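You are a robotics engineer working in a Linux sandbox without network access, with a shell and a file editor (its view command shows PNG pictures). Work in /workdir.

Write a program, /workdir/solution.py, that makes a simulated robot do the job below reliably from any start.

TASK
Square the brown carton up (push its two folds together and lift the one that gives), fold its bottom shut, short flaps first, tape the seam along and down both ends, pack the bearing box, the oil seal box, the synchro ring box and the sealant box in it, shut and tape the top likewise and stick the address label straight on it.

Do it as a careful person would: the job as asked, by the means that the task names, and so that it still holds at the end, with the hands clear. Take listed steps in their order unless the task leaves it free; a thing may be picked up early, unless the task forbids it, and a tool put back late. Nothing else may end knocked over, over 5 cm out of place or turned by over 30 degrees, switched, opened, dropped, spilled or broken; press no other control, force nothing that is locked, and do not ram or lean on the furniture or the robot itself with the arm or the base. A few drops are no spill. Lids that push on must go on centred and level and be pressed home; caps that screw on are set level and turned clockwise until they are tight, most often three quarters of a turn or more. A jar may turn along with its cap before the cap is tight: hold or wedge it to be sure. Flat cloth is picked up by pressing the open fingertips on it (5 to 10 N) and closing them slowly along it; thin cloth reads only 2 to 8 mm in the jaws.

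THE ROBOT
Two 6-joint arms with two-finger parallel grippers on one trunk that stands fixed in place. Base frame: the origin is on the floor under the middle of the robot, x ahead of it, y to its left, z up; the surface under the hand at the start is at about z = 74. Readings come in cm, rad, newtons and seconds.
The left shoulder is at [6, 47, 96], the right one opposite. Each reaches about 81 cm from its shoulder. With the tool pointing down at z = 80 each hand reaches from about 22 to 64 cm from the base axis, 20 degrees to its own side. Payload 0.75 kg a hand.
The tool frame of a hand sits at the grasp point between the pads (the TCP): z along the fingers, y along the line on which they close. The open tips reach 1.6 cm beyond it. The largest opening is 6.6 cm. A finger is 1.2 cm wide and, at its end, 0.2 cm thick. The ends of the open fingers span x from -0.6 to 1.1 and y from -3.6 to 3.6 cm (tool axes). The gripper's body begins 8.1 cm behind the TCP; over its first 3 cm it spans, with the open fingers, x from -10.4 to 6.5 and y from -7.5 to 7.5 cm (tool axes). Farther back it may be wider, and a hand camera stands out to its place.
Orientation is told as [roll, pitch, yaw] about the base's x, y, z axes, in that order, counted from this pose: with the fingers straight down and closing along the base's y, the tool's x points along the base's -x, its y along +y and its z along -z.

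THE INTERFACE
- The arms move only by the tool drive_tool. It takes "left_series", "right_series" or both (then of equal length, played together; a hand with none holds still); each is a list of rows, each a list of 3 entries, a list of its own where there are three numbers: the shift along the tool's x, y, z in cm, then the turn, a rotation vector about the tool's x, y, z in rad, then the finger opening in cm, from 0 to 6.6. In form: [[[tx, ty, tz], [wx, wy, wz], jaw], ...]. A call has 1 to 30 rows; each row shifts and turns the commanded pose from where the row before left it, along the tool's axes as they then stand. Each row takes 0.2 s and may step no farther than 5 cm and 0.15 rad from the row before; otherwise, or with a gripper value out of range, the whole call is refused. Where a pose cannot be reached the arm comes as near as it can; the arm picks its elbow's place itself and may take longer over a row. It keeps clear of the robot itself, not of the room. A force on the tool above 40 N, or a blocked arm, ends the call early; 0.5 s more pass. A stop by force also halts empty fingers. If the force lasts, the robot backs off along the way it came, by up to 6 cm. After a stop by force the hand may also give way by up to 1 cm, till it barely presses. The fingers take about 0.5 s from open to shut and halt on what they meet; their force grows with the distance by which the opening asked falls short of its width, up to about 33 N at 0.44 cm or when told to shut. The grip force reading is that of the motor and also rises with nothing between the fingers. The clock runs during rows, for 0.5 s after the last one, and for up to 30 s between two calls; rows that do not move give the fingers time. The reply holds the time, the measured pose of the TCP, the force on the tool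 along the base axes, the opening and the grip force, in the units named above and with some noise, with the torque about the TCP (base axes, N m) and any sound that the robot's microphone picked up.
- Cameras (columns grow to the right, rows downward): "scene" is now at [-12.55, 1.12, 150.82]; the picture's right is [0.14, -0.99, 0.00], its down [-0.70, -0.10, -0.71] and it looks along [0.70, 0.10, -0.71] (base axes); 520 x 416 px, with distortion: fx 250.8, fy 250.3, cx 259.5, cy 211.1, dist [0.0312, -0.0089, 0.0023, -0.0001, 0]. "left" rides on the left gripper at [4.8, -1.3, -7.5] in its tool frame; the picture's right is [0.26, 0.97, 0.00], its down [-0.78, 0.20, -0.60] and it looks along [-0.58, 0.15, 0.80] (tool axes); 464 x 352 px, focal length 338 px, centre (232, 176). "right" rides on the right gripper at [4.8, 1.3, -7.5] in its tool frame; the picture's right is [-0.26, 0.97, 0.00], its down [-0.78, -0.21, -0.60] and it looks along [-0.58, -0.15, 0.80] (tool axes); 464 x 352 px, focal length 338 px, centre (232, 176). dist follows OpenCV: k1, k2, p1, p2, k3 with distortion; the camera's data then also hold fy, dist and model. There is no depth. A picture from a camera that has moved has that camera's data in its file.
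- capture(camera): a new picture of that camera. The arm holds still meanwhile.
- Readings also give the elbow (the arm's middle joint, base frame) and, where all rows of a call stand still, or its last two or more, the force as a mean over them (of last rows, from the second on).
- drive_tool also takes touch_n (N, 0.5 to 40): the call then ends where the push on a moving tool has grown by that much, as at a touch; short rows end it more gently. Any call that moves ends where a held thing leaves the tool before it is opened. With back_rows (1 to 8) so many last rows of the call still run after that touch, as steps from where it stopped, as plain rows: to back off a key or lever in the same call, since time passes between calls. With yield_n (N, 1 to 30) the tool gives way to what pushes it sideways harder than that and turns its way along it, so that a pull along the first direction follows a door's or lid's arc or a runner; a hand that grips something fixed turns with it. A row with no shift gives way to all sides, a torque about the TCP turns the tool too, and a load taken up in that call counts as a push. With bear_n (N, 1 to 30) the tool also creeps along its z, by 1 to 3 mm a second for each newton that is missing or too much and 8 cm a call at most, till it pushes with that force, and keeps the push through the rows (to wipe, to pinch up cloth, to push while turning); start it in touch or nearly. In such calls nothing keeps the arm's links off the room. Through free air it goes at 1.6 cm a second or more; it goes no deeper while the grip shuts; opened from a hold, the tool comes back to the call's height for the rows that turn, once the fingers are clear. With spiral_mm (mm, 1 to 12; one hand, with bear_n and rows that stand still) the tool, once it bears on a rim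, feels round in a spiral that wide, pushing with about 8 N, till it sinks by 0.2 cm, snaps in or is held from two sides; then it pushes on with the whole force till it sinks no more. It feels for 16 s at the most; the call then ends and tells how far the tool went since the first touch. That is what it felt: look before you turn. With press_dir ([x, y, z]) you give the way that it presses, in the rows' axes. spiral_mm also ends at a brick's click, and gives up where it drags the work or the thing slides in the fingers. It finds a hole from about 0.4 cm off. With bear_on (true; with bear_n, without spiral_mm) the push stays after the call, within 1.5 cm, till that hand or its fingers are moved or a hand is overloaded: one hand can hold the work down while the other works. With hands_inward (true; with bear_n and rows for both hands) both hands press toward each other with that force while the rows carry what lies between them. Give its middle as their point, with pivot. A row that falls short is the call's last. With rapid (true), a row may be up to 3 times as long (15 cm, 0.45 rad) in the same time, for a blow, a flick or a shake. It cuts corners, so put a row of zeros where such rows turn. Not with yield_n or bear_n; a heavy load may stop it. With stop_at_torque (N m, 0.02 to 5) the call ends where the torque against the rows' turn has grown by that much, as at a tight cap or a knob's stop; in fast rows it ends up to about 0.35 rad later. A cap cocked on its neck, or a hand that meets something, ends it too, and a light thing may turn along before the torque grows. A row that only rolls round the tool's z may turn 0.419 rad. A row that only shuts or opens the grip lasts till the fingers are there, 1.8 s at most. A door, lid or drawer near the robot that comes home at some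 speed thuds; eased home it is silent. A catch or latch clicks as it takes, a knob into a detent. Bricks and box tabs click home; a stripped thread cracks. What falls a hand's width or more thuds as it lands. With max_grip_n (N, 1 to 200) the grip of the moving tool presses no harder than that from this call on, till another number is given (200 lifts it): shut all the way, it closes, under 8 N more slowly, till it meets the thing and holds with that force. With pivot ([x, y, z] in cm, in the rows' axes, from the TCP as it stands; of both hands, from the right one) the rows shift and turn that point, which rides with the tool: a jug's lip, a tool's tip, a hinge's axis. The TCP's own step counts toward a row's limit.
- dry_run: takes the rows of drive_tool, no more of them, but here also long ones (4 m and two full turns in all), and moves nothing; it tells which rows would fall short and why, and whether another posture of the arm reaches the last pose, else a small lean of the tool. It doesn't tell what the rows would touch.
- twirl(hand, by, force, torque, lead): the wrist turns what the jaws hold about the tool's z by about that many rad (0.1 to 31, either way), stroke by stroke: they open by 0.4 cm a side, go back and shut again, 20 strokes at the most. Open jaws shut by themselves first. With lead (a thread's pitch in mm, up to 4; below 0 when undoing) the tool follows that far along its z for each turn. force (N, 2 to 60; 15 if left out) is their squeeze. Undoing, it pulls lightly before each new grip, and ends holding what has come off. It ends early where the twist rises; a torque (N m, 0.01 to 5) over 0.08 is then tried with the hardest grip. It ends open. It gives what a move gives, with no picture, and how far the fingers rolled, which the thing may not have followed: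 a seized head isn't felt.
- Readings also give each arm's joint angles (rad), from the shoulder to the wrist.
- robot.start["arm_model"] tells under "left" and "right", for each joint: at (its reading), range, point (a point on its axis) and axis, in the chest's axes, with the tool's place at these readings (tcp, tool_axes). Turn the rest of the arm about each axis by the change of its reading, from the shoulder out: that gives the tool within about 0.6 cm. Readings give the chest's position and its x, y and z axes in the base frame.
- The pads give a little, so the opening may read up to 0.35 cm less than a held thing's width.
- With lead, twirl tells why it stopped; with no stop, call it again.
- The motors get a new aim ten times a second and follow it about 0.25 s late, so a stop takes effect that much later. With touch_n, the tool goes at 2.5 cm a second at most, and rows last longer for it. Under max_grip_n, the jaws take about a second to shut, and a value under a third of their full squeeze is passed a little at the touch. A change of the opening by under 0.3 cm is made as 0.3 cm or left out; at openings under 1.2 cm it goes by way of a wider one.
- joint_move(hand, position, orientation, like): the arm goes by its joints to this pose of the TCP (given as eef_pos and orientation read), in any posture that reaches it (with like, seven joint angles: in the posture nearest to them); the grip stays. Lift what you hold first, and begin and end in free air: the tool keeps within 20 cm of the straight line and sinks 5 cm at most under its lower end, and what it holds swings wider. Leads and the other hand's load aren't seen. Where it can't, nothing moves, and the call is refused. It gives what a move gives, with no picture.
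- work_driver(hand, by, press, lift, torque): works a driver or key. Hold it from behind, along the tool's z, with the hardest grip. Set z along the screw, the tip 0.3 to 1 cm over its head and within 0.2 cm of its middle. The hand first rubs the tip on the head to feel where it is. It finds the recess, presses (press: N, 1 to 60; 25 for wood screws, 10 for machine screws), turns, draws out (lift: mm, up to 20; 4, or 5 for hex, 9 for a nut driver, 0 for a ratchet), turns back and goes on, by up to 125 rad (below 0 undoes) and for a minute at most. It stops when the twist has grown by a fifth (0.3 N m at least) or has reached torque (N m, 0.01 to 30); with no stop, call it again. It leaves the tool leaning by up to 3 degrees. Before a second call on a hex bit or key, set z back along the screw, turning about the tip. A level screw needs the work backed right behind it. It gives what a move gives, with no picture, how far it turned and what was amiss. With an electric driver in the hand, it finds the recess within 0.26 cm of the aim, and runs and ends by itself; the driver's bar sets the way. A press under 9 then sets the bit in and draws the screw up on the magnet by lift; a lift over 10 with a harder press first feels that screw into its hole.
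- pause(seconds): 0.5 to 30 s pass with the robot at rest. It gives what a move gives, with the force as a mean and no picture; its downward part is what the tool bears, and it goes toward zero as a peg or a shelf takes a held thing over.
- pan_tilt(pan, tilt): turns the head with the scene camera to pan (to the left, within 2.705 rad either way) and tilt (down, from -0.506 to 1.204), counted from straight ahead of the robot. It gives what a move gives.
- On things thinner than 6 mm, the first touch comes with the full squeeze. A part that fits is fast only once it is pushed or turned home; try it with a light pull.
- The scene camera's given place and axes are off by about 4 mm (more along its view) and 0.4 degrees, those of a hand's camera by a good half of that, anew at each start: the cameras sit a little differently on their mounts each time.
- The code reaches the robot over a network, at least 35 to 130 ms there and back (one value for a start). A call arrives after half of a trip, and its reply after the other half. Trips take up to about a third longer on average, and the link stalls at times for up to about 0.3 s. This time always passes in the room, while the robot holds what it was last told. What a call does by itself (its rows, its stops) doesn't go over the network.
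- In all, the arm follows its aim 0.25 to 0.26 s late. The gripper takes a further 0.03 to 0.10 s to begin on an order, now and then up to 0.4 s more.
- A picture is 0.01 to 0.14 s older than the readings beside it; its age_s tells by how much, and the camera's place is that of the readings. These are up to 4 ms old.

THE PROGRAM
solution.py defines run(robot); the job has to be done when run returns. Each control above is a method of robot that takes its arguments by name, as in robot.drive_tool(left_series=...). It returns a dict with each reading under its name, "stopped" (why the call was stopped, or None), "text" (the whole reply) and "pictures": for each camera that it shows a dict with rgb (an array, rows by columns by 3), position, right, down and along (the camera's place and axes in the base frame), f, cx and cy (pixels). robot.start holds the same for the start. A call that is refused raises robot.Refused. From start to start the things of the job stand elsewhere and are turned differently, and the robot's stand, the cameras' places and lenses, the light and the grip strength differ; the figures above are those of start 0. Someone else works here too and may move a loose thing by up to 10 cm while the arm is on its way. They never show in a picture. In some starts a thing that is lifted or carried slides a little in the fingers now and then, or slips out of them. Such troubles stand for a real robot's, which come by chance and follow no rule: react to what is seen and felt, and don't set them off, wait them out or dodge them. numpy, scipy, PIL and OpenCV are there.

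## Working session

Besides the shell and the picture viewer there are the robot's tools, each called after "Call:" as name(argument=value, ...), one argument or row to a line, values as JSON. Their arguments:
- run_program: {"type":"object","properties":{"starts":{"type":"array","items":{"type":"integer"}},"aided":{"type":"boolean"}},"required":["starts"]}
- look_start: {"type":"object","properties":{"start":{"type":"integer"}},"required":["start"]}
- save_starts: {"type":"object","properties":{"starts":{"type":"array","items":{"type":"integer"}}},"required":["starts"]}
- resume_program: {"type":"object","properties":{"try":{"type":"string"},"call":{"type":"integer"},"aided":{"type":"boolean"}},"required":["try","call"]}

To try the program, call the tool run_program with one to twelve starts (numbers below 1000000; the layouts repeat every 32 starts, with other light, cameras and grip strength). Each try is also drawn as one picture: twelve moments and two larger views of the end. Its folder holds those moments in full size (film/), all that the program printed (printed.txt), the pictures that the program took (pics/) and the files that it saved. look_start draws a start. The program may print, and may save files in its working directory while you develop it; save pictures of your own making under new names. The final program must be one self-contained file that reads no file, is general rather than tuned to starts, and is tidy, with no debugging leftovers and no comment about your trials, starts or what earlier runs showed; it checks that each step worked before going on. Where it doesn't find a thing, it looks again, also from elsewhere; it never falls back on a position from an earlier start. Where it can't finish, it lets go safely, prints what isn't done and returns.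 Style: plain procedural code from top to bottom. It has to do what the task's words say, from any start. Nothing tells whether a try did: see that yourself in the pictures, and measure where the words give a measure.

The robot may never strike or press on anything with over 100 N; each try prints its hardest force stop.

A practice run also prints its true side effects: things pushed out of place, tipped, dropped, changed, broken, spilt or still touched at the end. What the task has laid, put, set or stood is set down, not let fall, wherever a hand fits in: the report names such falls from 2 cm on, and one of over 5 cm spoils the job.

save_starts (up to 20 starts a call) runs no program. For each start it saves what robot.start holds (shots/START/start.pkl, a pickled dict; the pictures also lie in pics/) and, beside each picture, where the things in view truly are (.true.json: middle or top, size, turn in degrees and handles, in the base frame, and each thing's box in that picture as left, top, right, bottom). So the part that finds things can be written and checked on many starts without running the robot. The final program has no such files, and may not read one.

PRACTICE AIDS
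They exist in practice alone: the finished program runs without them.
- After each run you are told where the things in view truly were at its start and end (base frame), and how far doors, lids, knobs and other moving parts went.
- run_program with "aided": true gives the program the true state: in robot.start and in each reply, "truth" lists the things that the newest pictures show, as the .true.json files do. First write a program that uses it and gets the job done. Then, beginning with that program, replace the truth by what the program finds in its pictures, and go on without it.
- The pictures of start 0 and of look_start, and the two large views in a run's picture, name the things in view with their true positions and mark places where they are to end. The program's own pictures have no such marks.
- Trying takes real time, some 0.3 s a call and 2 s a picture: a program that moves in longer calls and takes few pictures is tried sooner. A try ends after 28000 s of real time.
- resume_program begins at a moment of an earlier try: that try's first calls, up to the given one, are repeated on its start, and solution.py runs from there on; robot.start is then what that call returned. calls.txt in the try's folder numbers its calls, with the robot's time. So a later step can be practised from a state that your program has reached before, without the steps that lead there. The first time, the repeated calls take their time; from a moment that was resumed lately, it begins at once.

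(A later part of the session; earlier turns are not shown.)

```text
truly, at the start (base frame, cm): brown carton middle [37.6, -13.2, 74.2], turned -102.0 degrees; bearing box middle [44.6, 5.8, 76.0], turned -4.0 degrees; brown carton inside top [33.2, -12.3, 81.8], turned -102.0 degrees; oil seal box middle [35.2, 7.5, 75.9], turned -13.0 degrees; synchro ring box middle [46.6, 19.7, 76.4], turned -11.0 degrees; sealant box middle [37.1, 20.5, 76.3], turned 84.0 degrees; address label middle [59.2, 7.5, 81.5], turned -87.0 degrees; order board middle [41.1, 14.9, 74.4], turned -8.0 degrees; brown carton left bottom flap middle [30.0, -8.0, 74.8], turned to 0.0 degrees (shut 90.0, open 0.0); brown carton front bottom flap middle [28.9, -11.4, 74.2], turned to 0.0 degrees (shut 90.0, open 0.0); brown carton left wall middle [38.3, -9.7, 74.8], turned to 2.0 degrees (shut 90.0, open 0.0); brown carton back bottom flap middle [25.8, -26.0, 75.1], turned to 0.0 degrees (shut 90.0, open 0.0); brown carton back wall middle [34.5, -27.8, 75.1], turned to 178.0 degrees (shut 90.0, open 0.0); brown carton left top flap middle [46.6, -11.5, 74.8], turned to 0.0 degrees (shut 90.0, open 0.0); brown carton front top flap middle [46.3, -15.0, 74.2], turned to 0.0 degrees (shut 90.0, open 0.0); brown carton back top flap middle [43.2, -29.7, 75.1], turned to 0.0 degrees (shut 90.0, open 0.0)
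truly, at the end (base frame, cm): brown carton middle [40.4, -3.7, 79.2], turned 7.0 degrees; sealant box middle [38.5, -11.7, 78.7], turned 8.0 degrees; address label middle [39.7, -10.7, 84.5], turned -80.0 degrees; red tape gun middle [42.1, -51.9, 76.9], turned 6.0 degrees; needle bearing middle [49.0, 56.0, 76.2], turned -13.0 degrees; blue-ringed gear middle [49.0, 64.5, 76.2], turned -2.0 degrees; mainshaft bearing middle [57.5, 56.0, 75.6], turned -90.0 degrees; brown carton back top flap middle [42.0, -15.1, 84.3], turned to 90.1 degrees (shut 90.0, open 0.0); brown carton left top flap middle [34.1, -12.2, 83.9], turned to 90.0 degrees (shut 90.0, open 0.0)
truly, parts that move: brown carton left bottom flap turns from 90 (shut) to 0 (open) degrees: 0 at the start, -0.6 to 104 on the way, 89.7 at the end; brown carton front bottom flap turns from 90 (shut) to 0 (open) degrees: 0 at the start, -11 to 90.1 on the way, 90 at the end; brown carton left wall turns from 90 (shut) to 0 (open) degrees: 2 at the start, 2 to 135 on the way, 88.9 at the end; brown carton back bottom flap turns from 90 (shut) to 0 (open) degrees: 0 at the start, -7.8 to 90.4 on the way, 90 at the end; brown carton back wall turns from 90 (shut) to 0 (open) degrees: 178 at the start, 45 to 178 on the way, 91.1 at the end; brown carton left top flap turns from 90 (shut) to 0 (open) degrees: 0 at the start, -0.3 to 119.9 on the way, 90 at the end; brown carton front top flap turns from 90 (shut) to 0 (open) degrees: 0 at the start, -59 to 90.3 on the way, 90.3 at the end; brown carton back top flap turns from 90 (shut) to 0 (open) degrees: 0 at the start, -37.8 to 90.4 on the way, 90.1 at the end
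Now finding the things
Now making way for the carton
Now squaring the carton up
Now standing it bottom up
Now keeping the board in its place
Now shutting and taping its bottom
Now turning it over
Now opening its top
Now packing the bearing box
Once more, as the bearing box is not as it seemed from afar
Now packing the oil seal box
Now packing the synchro ring box
Now packing the sealant box
Now shutting and taping its top
Once more, as the far short flap does not go in
Now putting the label on
Now pressing the label down
Now seeing the board in its place
The job is done.

start 214: the program ran to its end; ended at 1205 s after 970 calls; force stops 3, the hardest at 40 N; side effects: none; picture: runs/103_start214/film.png
truly, at the start (base frame, cm): brown carton middle [46.1, -7.2, 74.2], turned -99.0 degrees; bearing box middle [34.7, 12.5, 76.0], turned -87.0 degrees; brown carton inside top [41.7, -6.5, 81.8], turned -99.0 degrees; oil seal box middle [35.2, 22.1, 75.9], turned -96.0 degrees; synchro ring box middle [48.7, 12.2, 76.4], turned -94.0 degrees; sealant box middle [48.4, 21.8, 76.3], turned 1.0 degrees; address label middle [62.8, 11.7, 81.5], turned -88.0 degrees; order board middle [43.3, 17.1, 74.4], turned -91.0 degrees; brown carton left bottom flap middle [38.3, -2.4, 74.8], turned to 0.0 degrees (shut 90.0, open 0.0); brown carton back bottom flap middle [34.9, -20.6, 75.1], turned to 0.0 degrees (shut 90.0, open 0.0); brown carton front bottom flap middle [37.3, -5.8, 74.2], turned to 0.0 degrees (shut 90.0, open 0.0); brown carton left wall middle [46.6, -3.8, 74.8], turned to 2.0 degrees (shut 90.0, open 0.0); brown carton back wall middle [43.7, -22.0, 75.1], turned to 178.0 degrees (shut 90.0, open 0.0); brown carton left top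 flap middle [55.0, -5.1, 74.8], turned to 0.0 degrees (shut 90.0, open 0.0); label feeder middle [65.4, 11.8, 77.7], turned -88.0 degrees; brown carton back top flap middle [52.5, -23.5, 75.1], turned to 0.0 degrees (shut 90.0, open 0.0)
truly, at the end (base frame, cm): brown carton middle [40.2, -3.8, 79.2], turned 6.0 degrees; sealant box middle [38.5, -12.4, 78.2], turned 4.0 degrees; address label middle [39.6, -11.3, 84.5], turned -83.0 degrees; red tape gun middle [42.5, -47.2, 76.9], turned 0.0 degrees; needle bearing middle [54.0, 61.0, 76.2], turned -13.0 degrees; brown carton back top flap middle [41.4, -15.3, 84.3], turned to 90.0 degrees (shut 90.0, open 0.0); blue-ringed gear middle [54.0, 69.5, 76.2], turned -2.0 degrees; brown carton left top flap middle [33.6, -12.2, 83.9], turned to 89.9 degrees (shut 90.0, open 0.0)
truly, parts that move: brown carton left bottom flap turns from 90 (shut) to 0 (open) degrees: 0 at the start, 0 to 112.1 on the way, 89.7 at the end; brown carton back bottom flap turns from 90 (shut) to 0 (open) degrees: 0 at the start, -8.5 to 90.3 on the way, 90 at the end; brown carton front bottom flap turns from 90 (shut) to 0 (open) degrees: 0 at the start, -8.7 to 90.3 on the way, 90 at the end; brown carton left wall turns from 90 (shut) to 0 (open) degrees: 2 at the start, 2 to 135.1 on the way, 89.6 at the end; brown carton back wall turns from 90 (shut) to 0 (open) degrees: 178 at the start, 45 to 178 on the way, 90.4 at the end; brown carton left top flap turns from 90 (shut) to 0 (open) degrees: 0 at the start, 0 to 118.2 on the way, 89.9 at the end; brown carton back top flap turns from 90 (shut) to 0 (open) degrees: 0 at the start, -36.6 to 90.3 on the way, 90 at the end; brown carton front top flap turns from 90 (shut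) to 0 (open) degrees: 0 at the start, -58.5 to 90.3 on the way, 90.3 at the end
Now finding the things
Now making way for the carton
Now squaring the carton up
Now standing it bottom up
Now keeping the board in its place
Now shutting and taping its bottom
Now turning it over
Now opening its top
Now packing the bearing box
Now packing the oil seal box
Now packing the synchro ring box
Now packing the sealant box
Now shutting and taping its top
Once more, as the short flaps do not stay under the long one
Now putting the label on
Now pressing the label down
Now seeing the board in its place
The job is done.

start 217: the program ran to its end; ended at 1222 s after 973 calls; force stops 2, the hardest at 43 N; side effects: none; picture: runs/103_start217/film.png
truly, at the start (base frame, cm): brown carton middle [41.7, -8.8, 74.2], turned -102.0 degrees; bearing box middle [33.8, 11.7, 76.0], turned -85.0 degrees; brown carton inside top [37.4, -7.9, 81.8], turned -102.0 degrees; oil seal box middle [34.0, 21.3, 75.9], turned -94.0 degrees; synchro ring box middle [47.8, 11.8, 76.4], turned -92.0 degrees; sealant box middle [47.2, 21.4, 76.3], turned 3.0 degrees; address label middle [62.7, 12.9, 81.5], turned -97.0 degrees; brown carton front bottom flap middle [33.0, -7.0, 74.2], turned to 0.0 degrees (shut 90.0, open 0.0); brown carton left bottom flap middle [34.1, -3.6, 74.8], turned to 0.0 degrees (shut 90.0, open 0.0); brown carton back bottom flap middle [29.9, -21.6, 75.1], turned to 0.0 degrees (shut 90.0, open 0.0); order board middle [42.3, 16.6, 74.4], turned -89.0 degrees; brown carton left wall middle [42.5, -5.4, 74.8], turned to 2.0 degrees (shut 90.0, open 0.0); brown carton back wall middle [38.6, -23.5, 75.1], turned to 178.0 degrees (shut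 90.0, open 0.0); brown carton left top flap middle [50.8, -7.1, 74.8], turned to 0.0 degrees (shut 90.0, open 0.0); brown carton front top flap middle [50.4, -10.6, 74.2], turned to 0.0 degrees (shut 90.0, open 0.0); brown carton back top flap middle [47.3, -25.3, 75.1], turned to 0.0 degrees (shut 90.0, open 0.0)
truly, at the end (base frame, cm): brown carton middle [40.1, -2.3, 79.2], turned 9.0 degrees; sealant box middle [38.8, -10.5, 78.7], turned 16.0 degrees; address label middle [40.4, -9.7, 84.5], turned -80.0 degrees; red tape gun middle [45.0, -42.7, 76.9], turned 3.0 degrees; needle bearing middle [54.0, 61.0, 76.2], turned -13.0 degrees; blue-ringed gear middle [54.0, 69.5, 76.2], turned -2.0 degrees; brown carton back top flap middle [42.0, -13.7, 84.3], turned to 90.0 degrees (shut 90.0, open 0.0)
truly, parts that move: brown carton front bottom flap turns from 90 (shut) to 0 (open) degrees: 0 at the start, -13.8 to 90.3 on the way, 90 at the end; brown carton left bottom flap turns from 90 (shut) to 0 (open) degrees: 0 at the start, -0.3 to 116.6 on the way, 89.7 at the end; brown carton back bottom flap turns from 90 (shut) to 0 (open) degrees: 0 at the start, -5.6 to 90.4 on the way, 90 at the end; brown carton left wall turns from 90 (shut) to 0 (open) degrees: 2 at the start, 2 to 135 on the way, 89.8 at the end; brown carton back wall turns from 90 (shut) to 0 (open) degrees: 178 at the start, 45 to 178 on the way, 90.2 at the end; brown carton left top flap turns from 90 (shut) to 0 (open) degrees: 0 at the start, 0 to 120.1 on the way, 89.9 at the end; brown carton front top flap turns from 90 (shut) to 0 (open) degrees: 0 at the start, -58.4 to 90.3 on the way, 90.2 at the end; brown carton back top flap turns from 90 (shut) to 0 (open) degrees: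 0 at the start, -36.4 to 90.4 on the way, 90 at the end
Now finding the things
Now making way for the carton
Now squaring the carton up
Now standing it bottom up
Now keeping the board in its place
Now shutting and taping its bottom
Once more, as the tape does not reach down the near end
Now turning it over
Now opening its top
Now packing the bearing box
Once more, as the bearing box is not well in the hand
Now packing the oil seal box
Now packing the synchro ring box
Now packing the sealant box
Now shutting and taping its top
Now putting the label on
Now pressing the label down
Now seeing the board in its place
The job is done.

start 220: the program ran to its end; ended at 1204 s after 948 calls; force stops 6, the hardest at 42 N; side effects: none; picture: runs/103_start220/film.png
truly, at the start (base frame, cm): bearing box middle [44.3, 13.8, 76.0], turned 134.0 degrees; brown carton inside top [36.7, -31.6, 81.8], turned -65.0 degrees; oil seal box middle [50.2, 6.3, 75.9], turned 125.0 degrees; synchro ring box middle [33.6, 4.8, 76.4], turned 127.0 degrees; sealant box middle [40.2, -2.3, 76.3], turned -138.0 degrees; address label middle [65.1, -12.2, 81.5], turned -84.0 degrees; brown carton back wall middle [47.1, -43.3, 75.1], turned to 178.0 degrees (shut 90.0, open 0.0); brown carton back bottom flap middle [39.1, -47.1, 75.1], turned to 0.0 degrees (shut 90.0, open 0.0); brown carton back top flap middle [55.2, -39.5, 75.1], turned to 0.0 degrees (shut 90.0, open 0.0); brown carton front bottom flap middle [32.7, -33.5, 74.2], turned to 0.0 degrees (shut 90.0, open 0.0); brown carton left wall middle [39.2, -26.5, 74.8], turned to 2.0 degrees (shut 90.0, open 0.0); brown carton left bottom flap middle [31.5, -30.2, 74.8], turned to 0.0 degrees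 (shut 90.0, open 0.0); brown carton front top flap middle [48.7, -25.9, 74.2], turned to 0.0 degrees (shut 90.0, open 0.0); order board middle [40.9, 4.6, 74.4], turned 130.0 degrees; red tape gun middle [42.8, -62.9, 76.9], turned -1.0 degrees; brown carton left top flap middle [46.9, -22.9, 74.8], turned to 0.0 degrees (shut 90.0, open 0.0)
truly, at the end (base frame, cm): brown carton middle [35.6, -7.8, 79.2], turned 10.0 degrees; sealant box middle [32.1, -16.3, 78.6], turned -172.0 degrees; address label middle [35.5, -15.3, 84.5], turned -79.0 degrees; red tape gun middle [44.0, -63.4, 76.9], turned 2.0 degrees; brown carton back top flap middle [37.7, -19.2, 84.3], turned to 89.8 degrees (shut 90.0, open 0.0); blue-ringed gear middle [54.0, 49.5, 76.2], turned -2.0 degrees; needle bearing middle [54.0, 41.0, 76.2], turned -13.0 degrees; brown carton left top flap middle [29.7, -16.6, 83.9], turned to 89.7 degrees (shut 90.0, open 0.0); brown carton left wall middle [26.0, -17.3, 79.2], turned to 89.3 degrees (shut 90.0, open 0.0)
truly, parts that move: brown carton back wall turns from 90 (shut) to 0 (open) degrees: 178 at the start, 45 to 178 on the way, 90.7 at the end; brown carton back bottom flap turns from 90 (shut) to 0 (open) degrees: 0 at the start, -5.8 to 90.3 on the way, 90 at the end; brown carton back top flap turns from 90 (shut) to 0 (open) degrees: 0 at the start, -36.7 to 90.3 on the way, 89.8 at the end; brown carton front bottom flap turns from 90 (shut) to 0 (open) degrees: 0 at the start, -7.4 to 90.3 on the way, 90 at the end; brown carton left wall turns from 90 (shut) to 0 (open) degrees: 2 at the start, 2 to 135.1 on the way, 89.3 at the end; brown carton left bottom flap turns from 90 (shut) to 0 (open) degrees: 0 at the start, -1.2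 to 112.6 on the way, 89.7 at the end; brown carton front top flap turns from 90 (shut) to 0 (open) degrees: 0 at the start, -63.5 to 90 on the way, 90 at the end; brown carton left top flap turns from 90 (shut) to 0 (open) degrees: 0 at the start, 0 to 117 on the way, 89.7 at the end
Now finding the things
Now making way for the carton
Now squaring the carton up
Now standing it bottom up
Now keeping the board in its place
Now shutting and taping its bottom
Now turning it over
Now opening its top
Now packing the bearing box
Now packing the oil seal box
Now packing the synchro ring box
Now packing the sealant box
Now shutting and taping its top
Now putting the label on
Now pressing the label down
Now seeing the board in its place
The job is done.

start 223: the program ran to its end; ended at 1183 s after 949 calls; force stops 2, the hardest at 40 N; side effects: oil seal box was let fall 2 cm into its place; picture: runs/103_start223/film.png
truly, at the start (base frame, cm): bearing box middle [50.4, 22.8, 76.0], turned 87.0 degrees; brown carton inside top [42.4, -6.9, 81.8], turned -101.0 degrees; oil seal box middle [48.9, 13.3, 75.9], turned 78.0 degrees; synchro ring box middle [36.6, 24.6, 76.4], turned 80.0 degrees; sealant box middle [35.8, 15.0, 76.3], turned 175.0 degrees; address label middle [60.9, 16.6, 81.5], turned -89.0 degrees; order board middle [41.4, 19.1, 74.4], turned 83.0 degrees; brown carton front bottom flap middle [38.0, -6.0, 74.2], turned to 0.0 degrees (shut 90.0, open 0.0); brown carton left bottom flap middle [39.1, -2.7, 74.8], turned to 0.0 degrees (shut 90.0, open 0.0); brown carton back bottom flap middle [35.1, -20.7, 75.1], turned to 0.0 degrees (shut 90.0, open 0.0); brown carton left wall middle [47.4, -4.3, 74.8], turned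 to 2.0 degrees (shut 90.0, open 0.0); brown carton back wall middle [43.8, -22.5, 75.1], turned to 178.0 degrees (shut 90.0, open 0.0); label feeder middle [63.4, 16.7, 77.7], turned -89.0 degrees; brown carton left top flap middle [55.7, -5.9, 74.8], turned to 0.0 degrees (shut 90.0, open 0.0); brown carton front top flap middle [55.4, -9.5, 74.2], turned to 0.0 degrees (shut 90.0, open 0.0); brown carton back top flap middle [52.6, -24.2, 75.1], turned to 0.0 degrees (shut 90.0, open 0.0)
truly, at the end (base frame, cm): brown carton middle [41.3, -2.7, 79.2], turned 3.0 degrees; sealant box middle [38.6, -10.0, 78.2], turned -179.0 degrees; address label middle [40.8, -10.5, 84.5], turned -89.0 degrees; red tape gun middle [44.9, -42.8, 76.9], turned 14.0 degrees; needle bearing middle [54.0, 61.0, 76.2], turned -13.0 degrees; blue-ringed gear middle [54.0, 69.5, 76.2], turned -2.0 degrees; brown carton back top flap middle [41.8, -14.2, 84.3], turned to 89.9 degrees (shut 90.0, open 0.0)
truly, parts that move: brown carton front bottom flap turns from 90 (shut) to 0 (open) degrees: 0 at the start, -10.2 to 90.3 on the way, 90 at the end; brown carton left bottom flap turns from 90 (shut) to 0 (open) degrees: 0 at the start, -0.1 to 104 on the way, 89.7 at the end; brown carton back bottom flap turns from 90 (shut) to 0 (open) degrees: 0 at the start, -2.9 to 90.4 on the way, 90 at the end; brown carton left wall turns from 90 (shut) to 0 (open) degrees: 2 at the start, 2 to 135 on the way, 90.1 at the end; brown carton back wall turns from 90 (shut) to 0 (open) degrees: 178 at the start, 45 to 178 on the way, 89.9 at the end; brown carton left top flap turns from 90 (shut) to 0 (open) degrees: 0 at the start, -1.1 to 121.9 on the way, 89.8 at the end; brown carton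 front top flap turns from 90 (shut) to 0 (open) degrees: 0 at the start, -56.7 to 90.2 on the way, 90.1 at the end; brown carton back top flap turns from 90 (shut) to 0 (open) degrees: 0 at the start, -35.6 to 90.4 on the way, 89.9 at the end
Now finding the things
Now making way for the carton
Now squaring the carton up
Now standing it bottom up
Now keeping the board in its place
Now shutting and taping its bottom
Once more, as the tape does not cover the seam
Now turning it over
Now opening its top
Now packing the bearing box
Now packing the oil seal box
Now packing the synchro ring box
Now packing the sealant box
Now shutting and taping its top
Now putting the label on
Now pressing the label down
Now seeing the board in its place
The job is done.
```

```bash
cd /workdir
cmp solution.py /tmp/sol_103.py && echo same; python3 dev/sheet.py 103 /tmp/s1.png 193 196 199 202 205 208 >/dev/null; python3 dev/sheet.py 103 /tmp/s2.png 211 214 217 220 223 > /dev/null; python3 dev/sheet.py 102 /tmp/s3.png 177 179 181 184 187 189 >/dev/null
```

```text
same
```

View /tmp/s1.png

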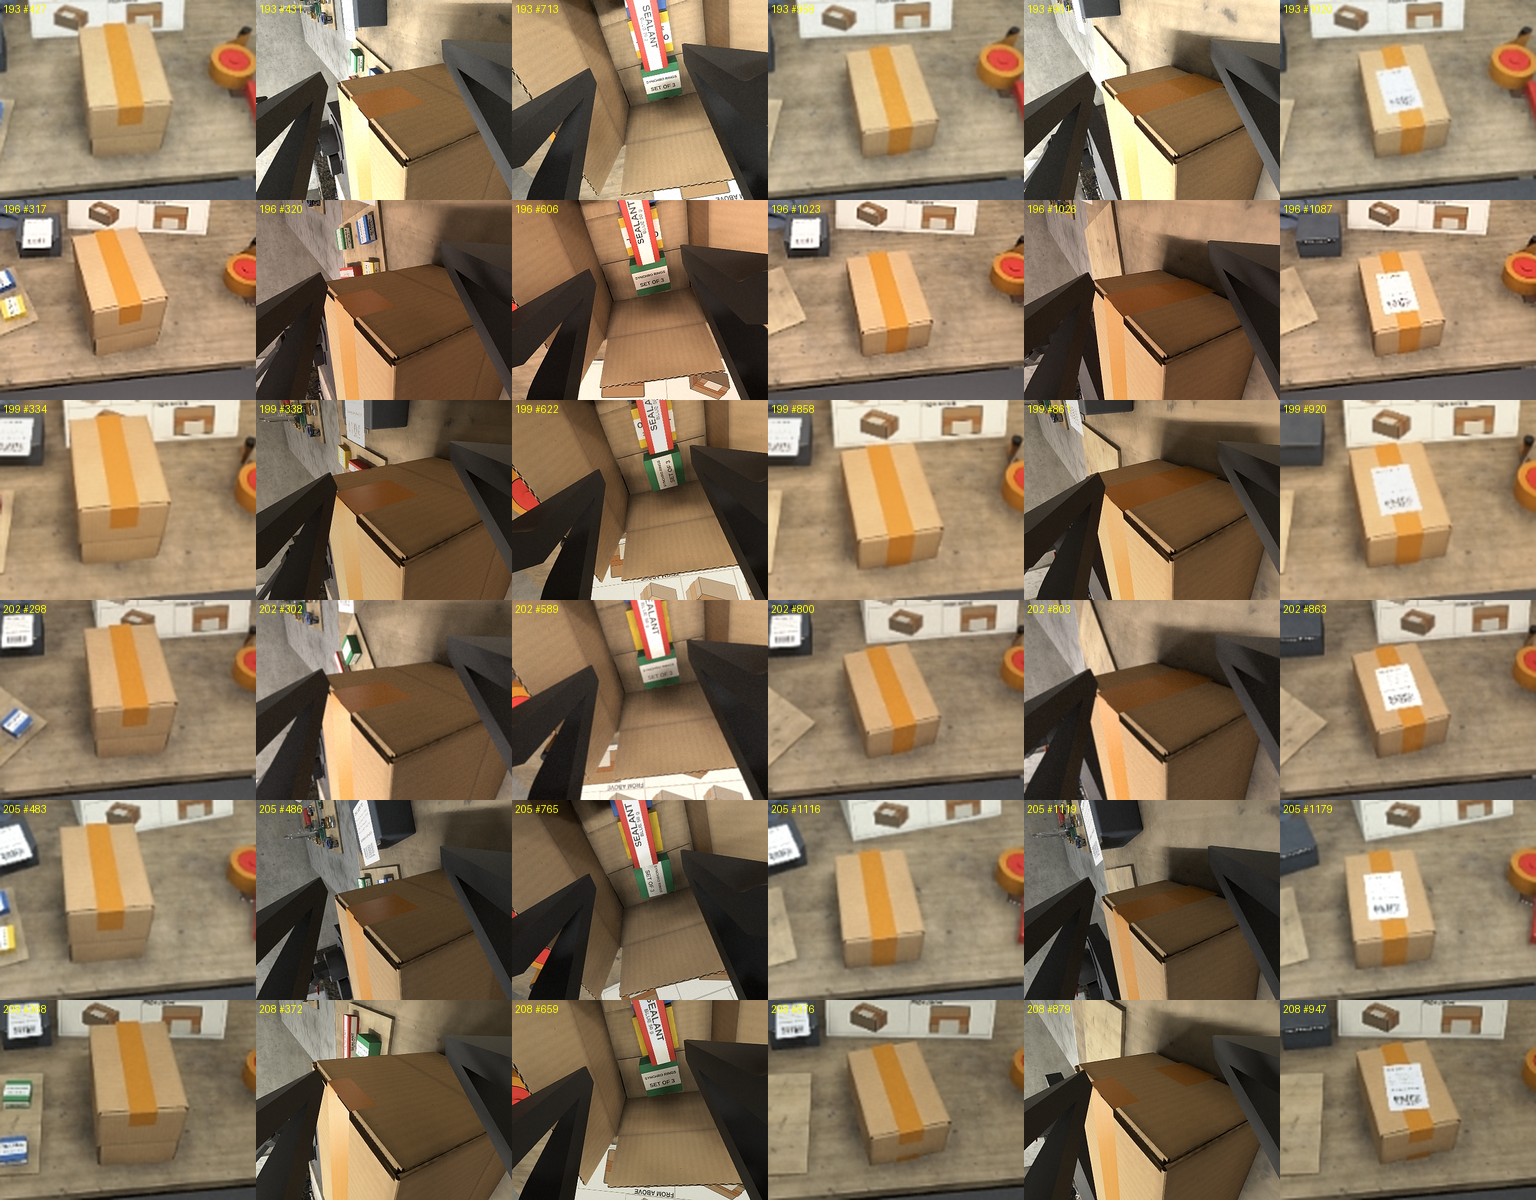

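View /tmp/s2.png

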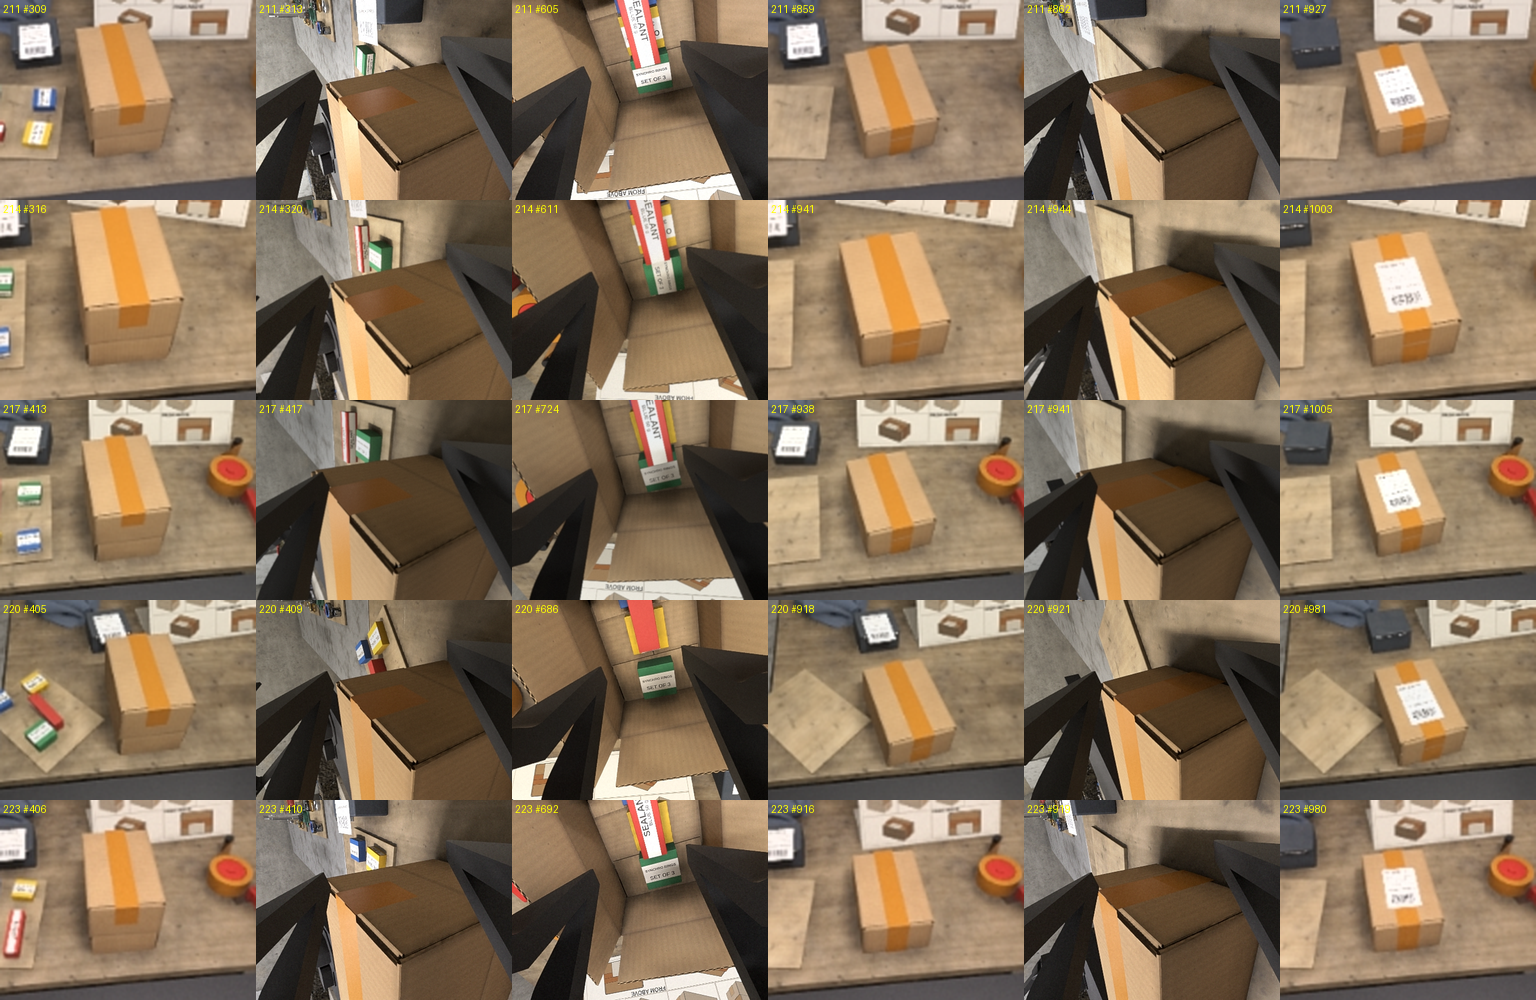

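View /tmp/s3.png

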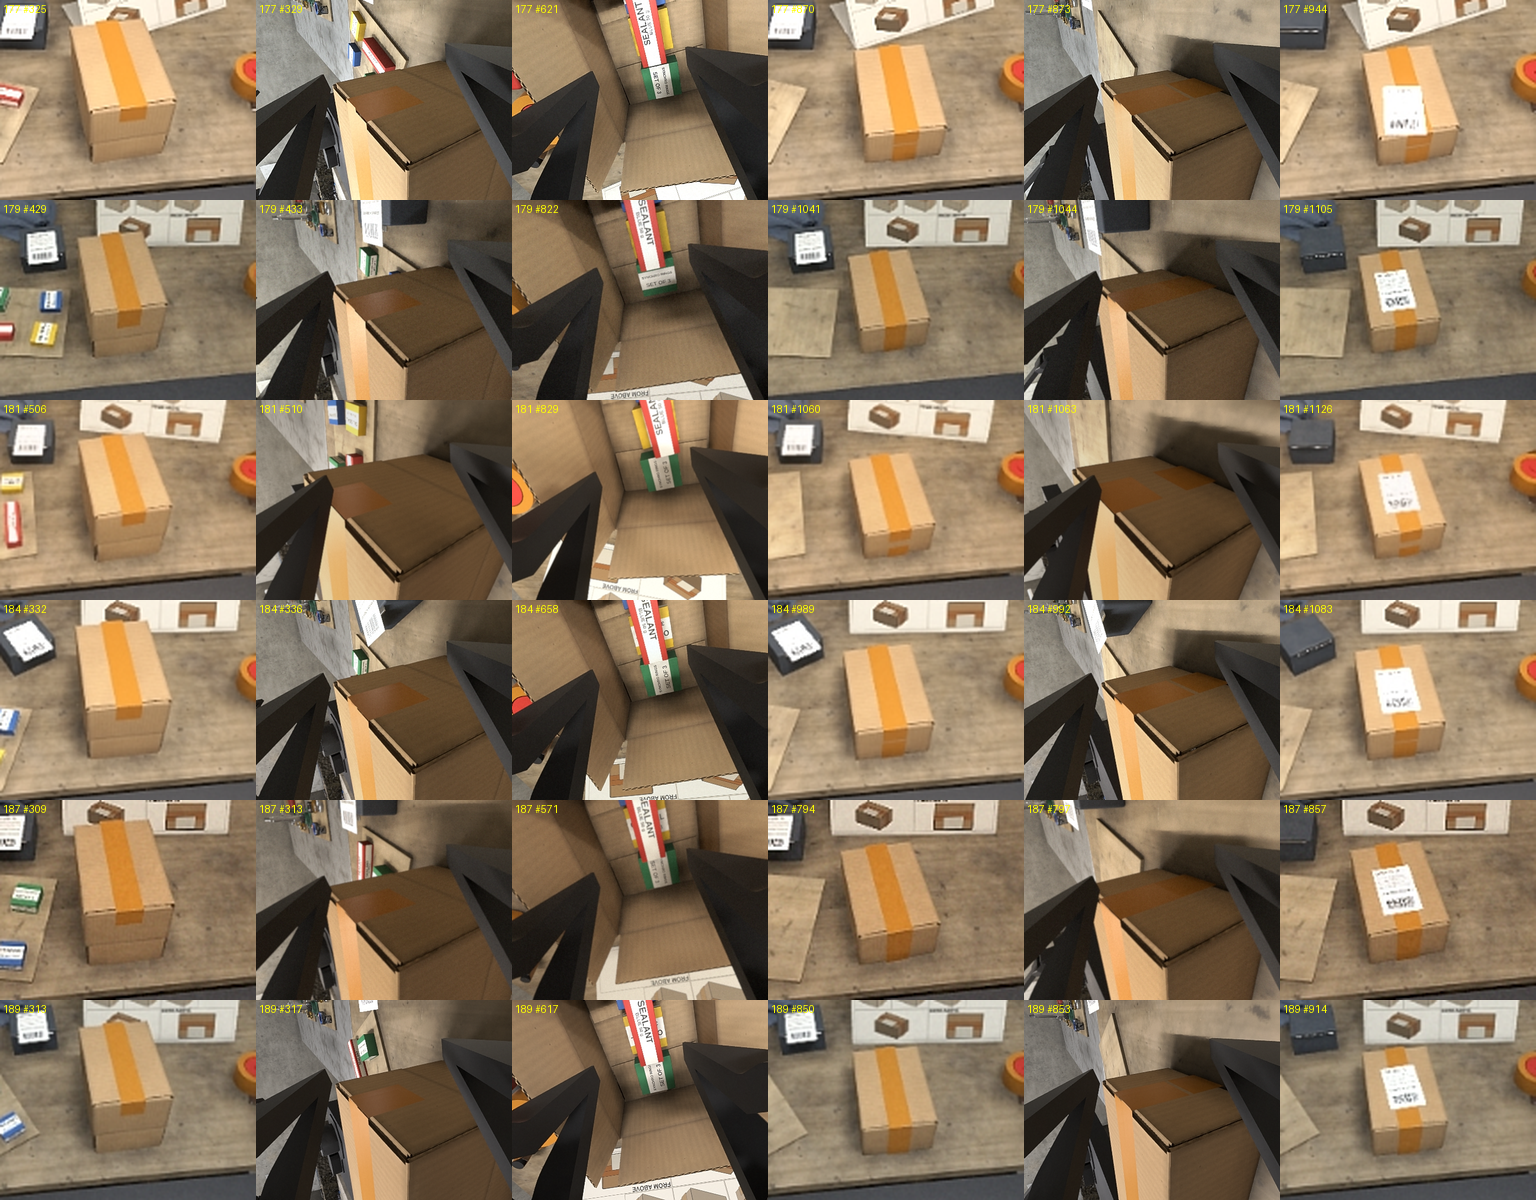

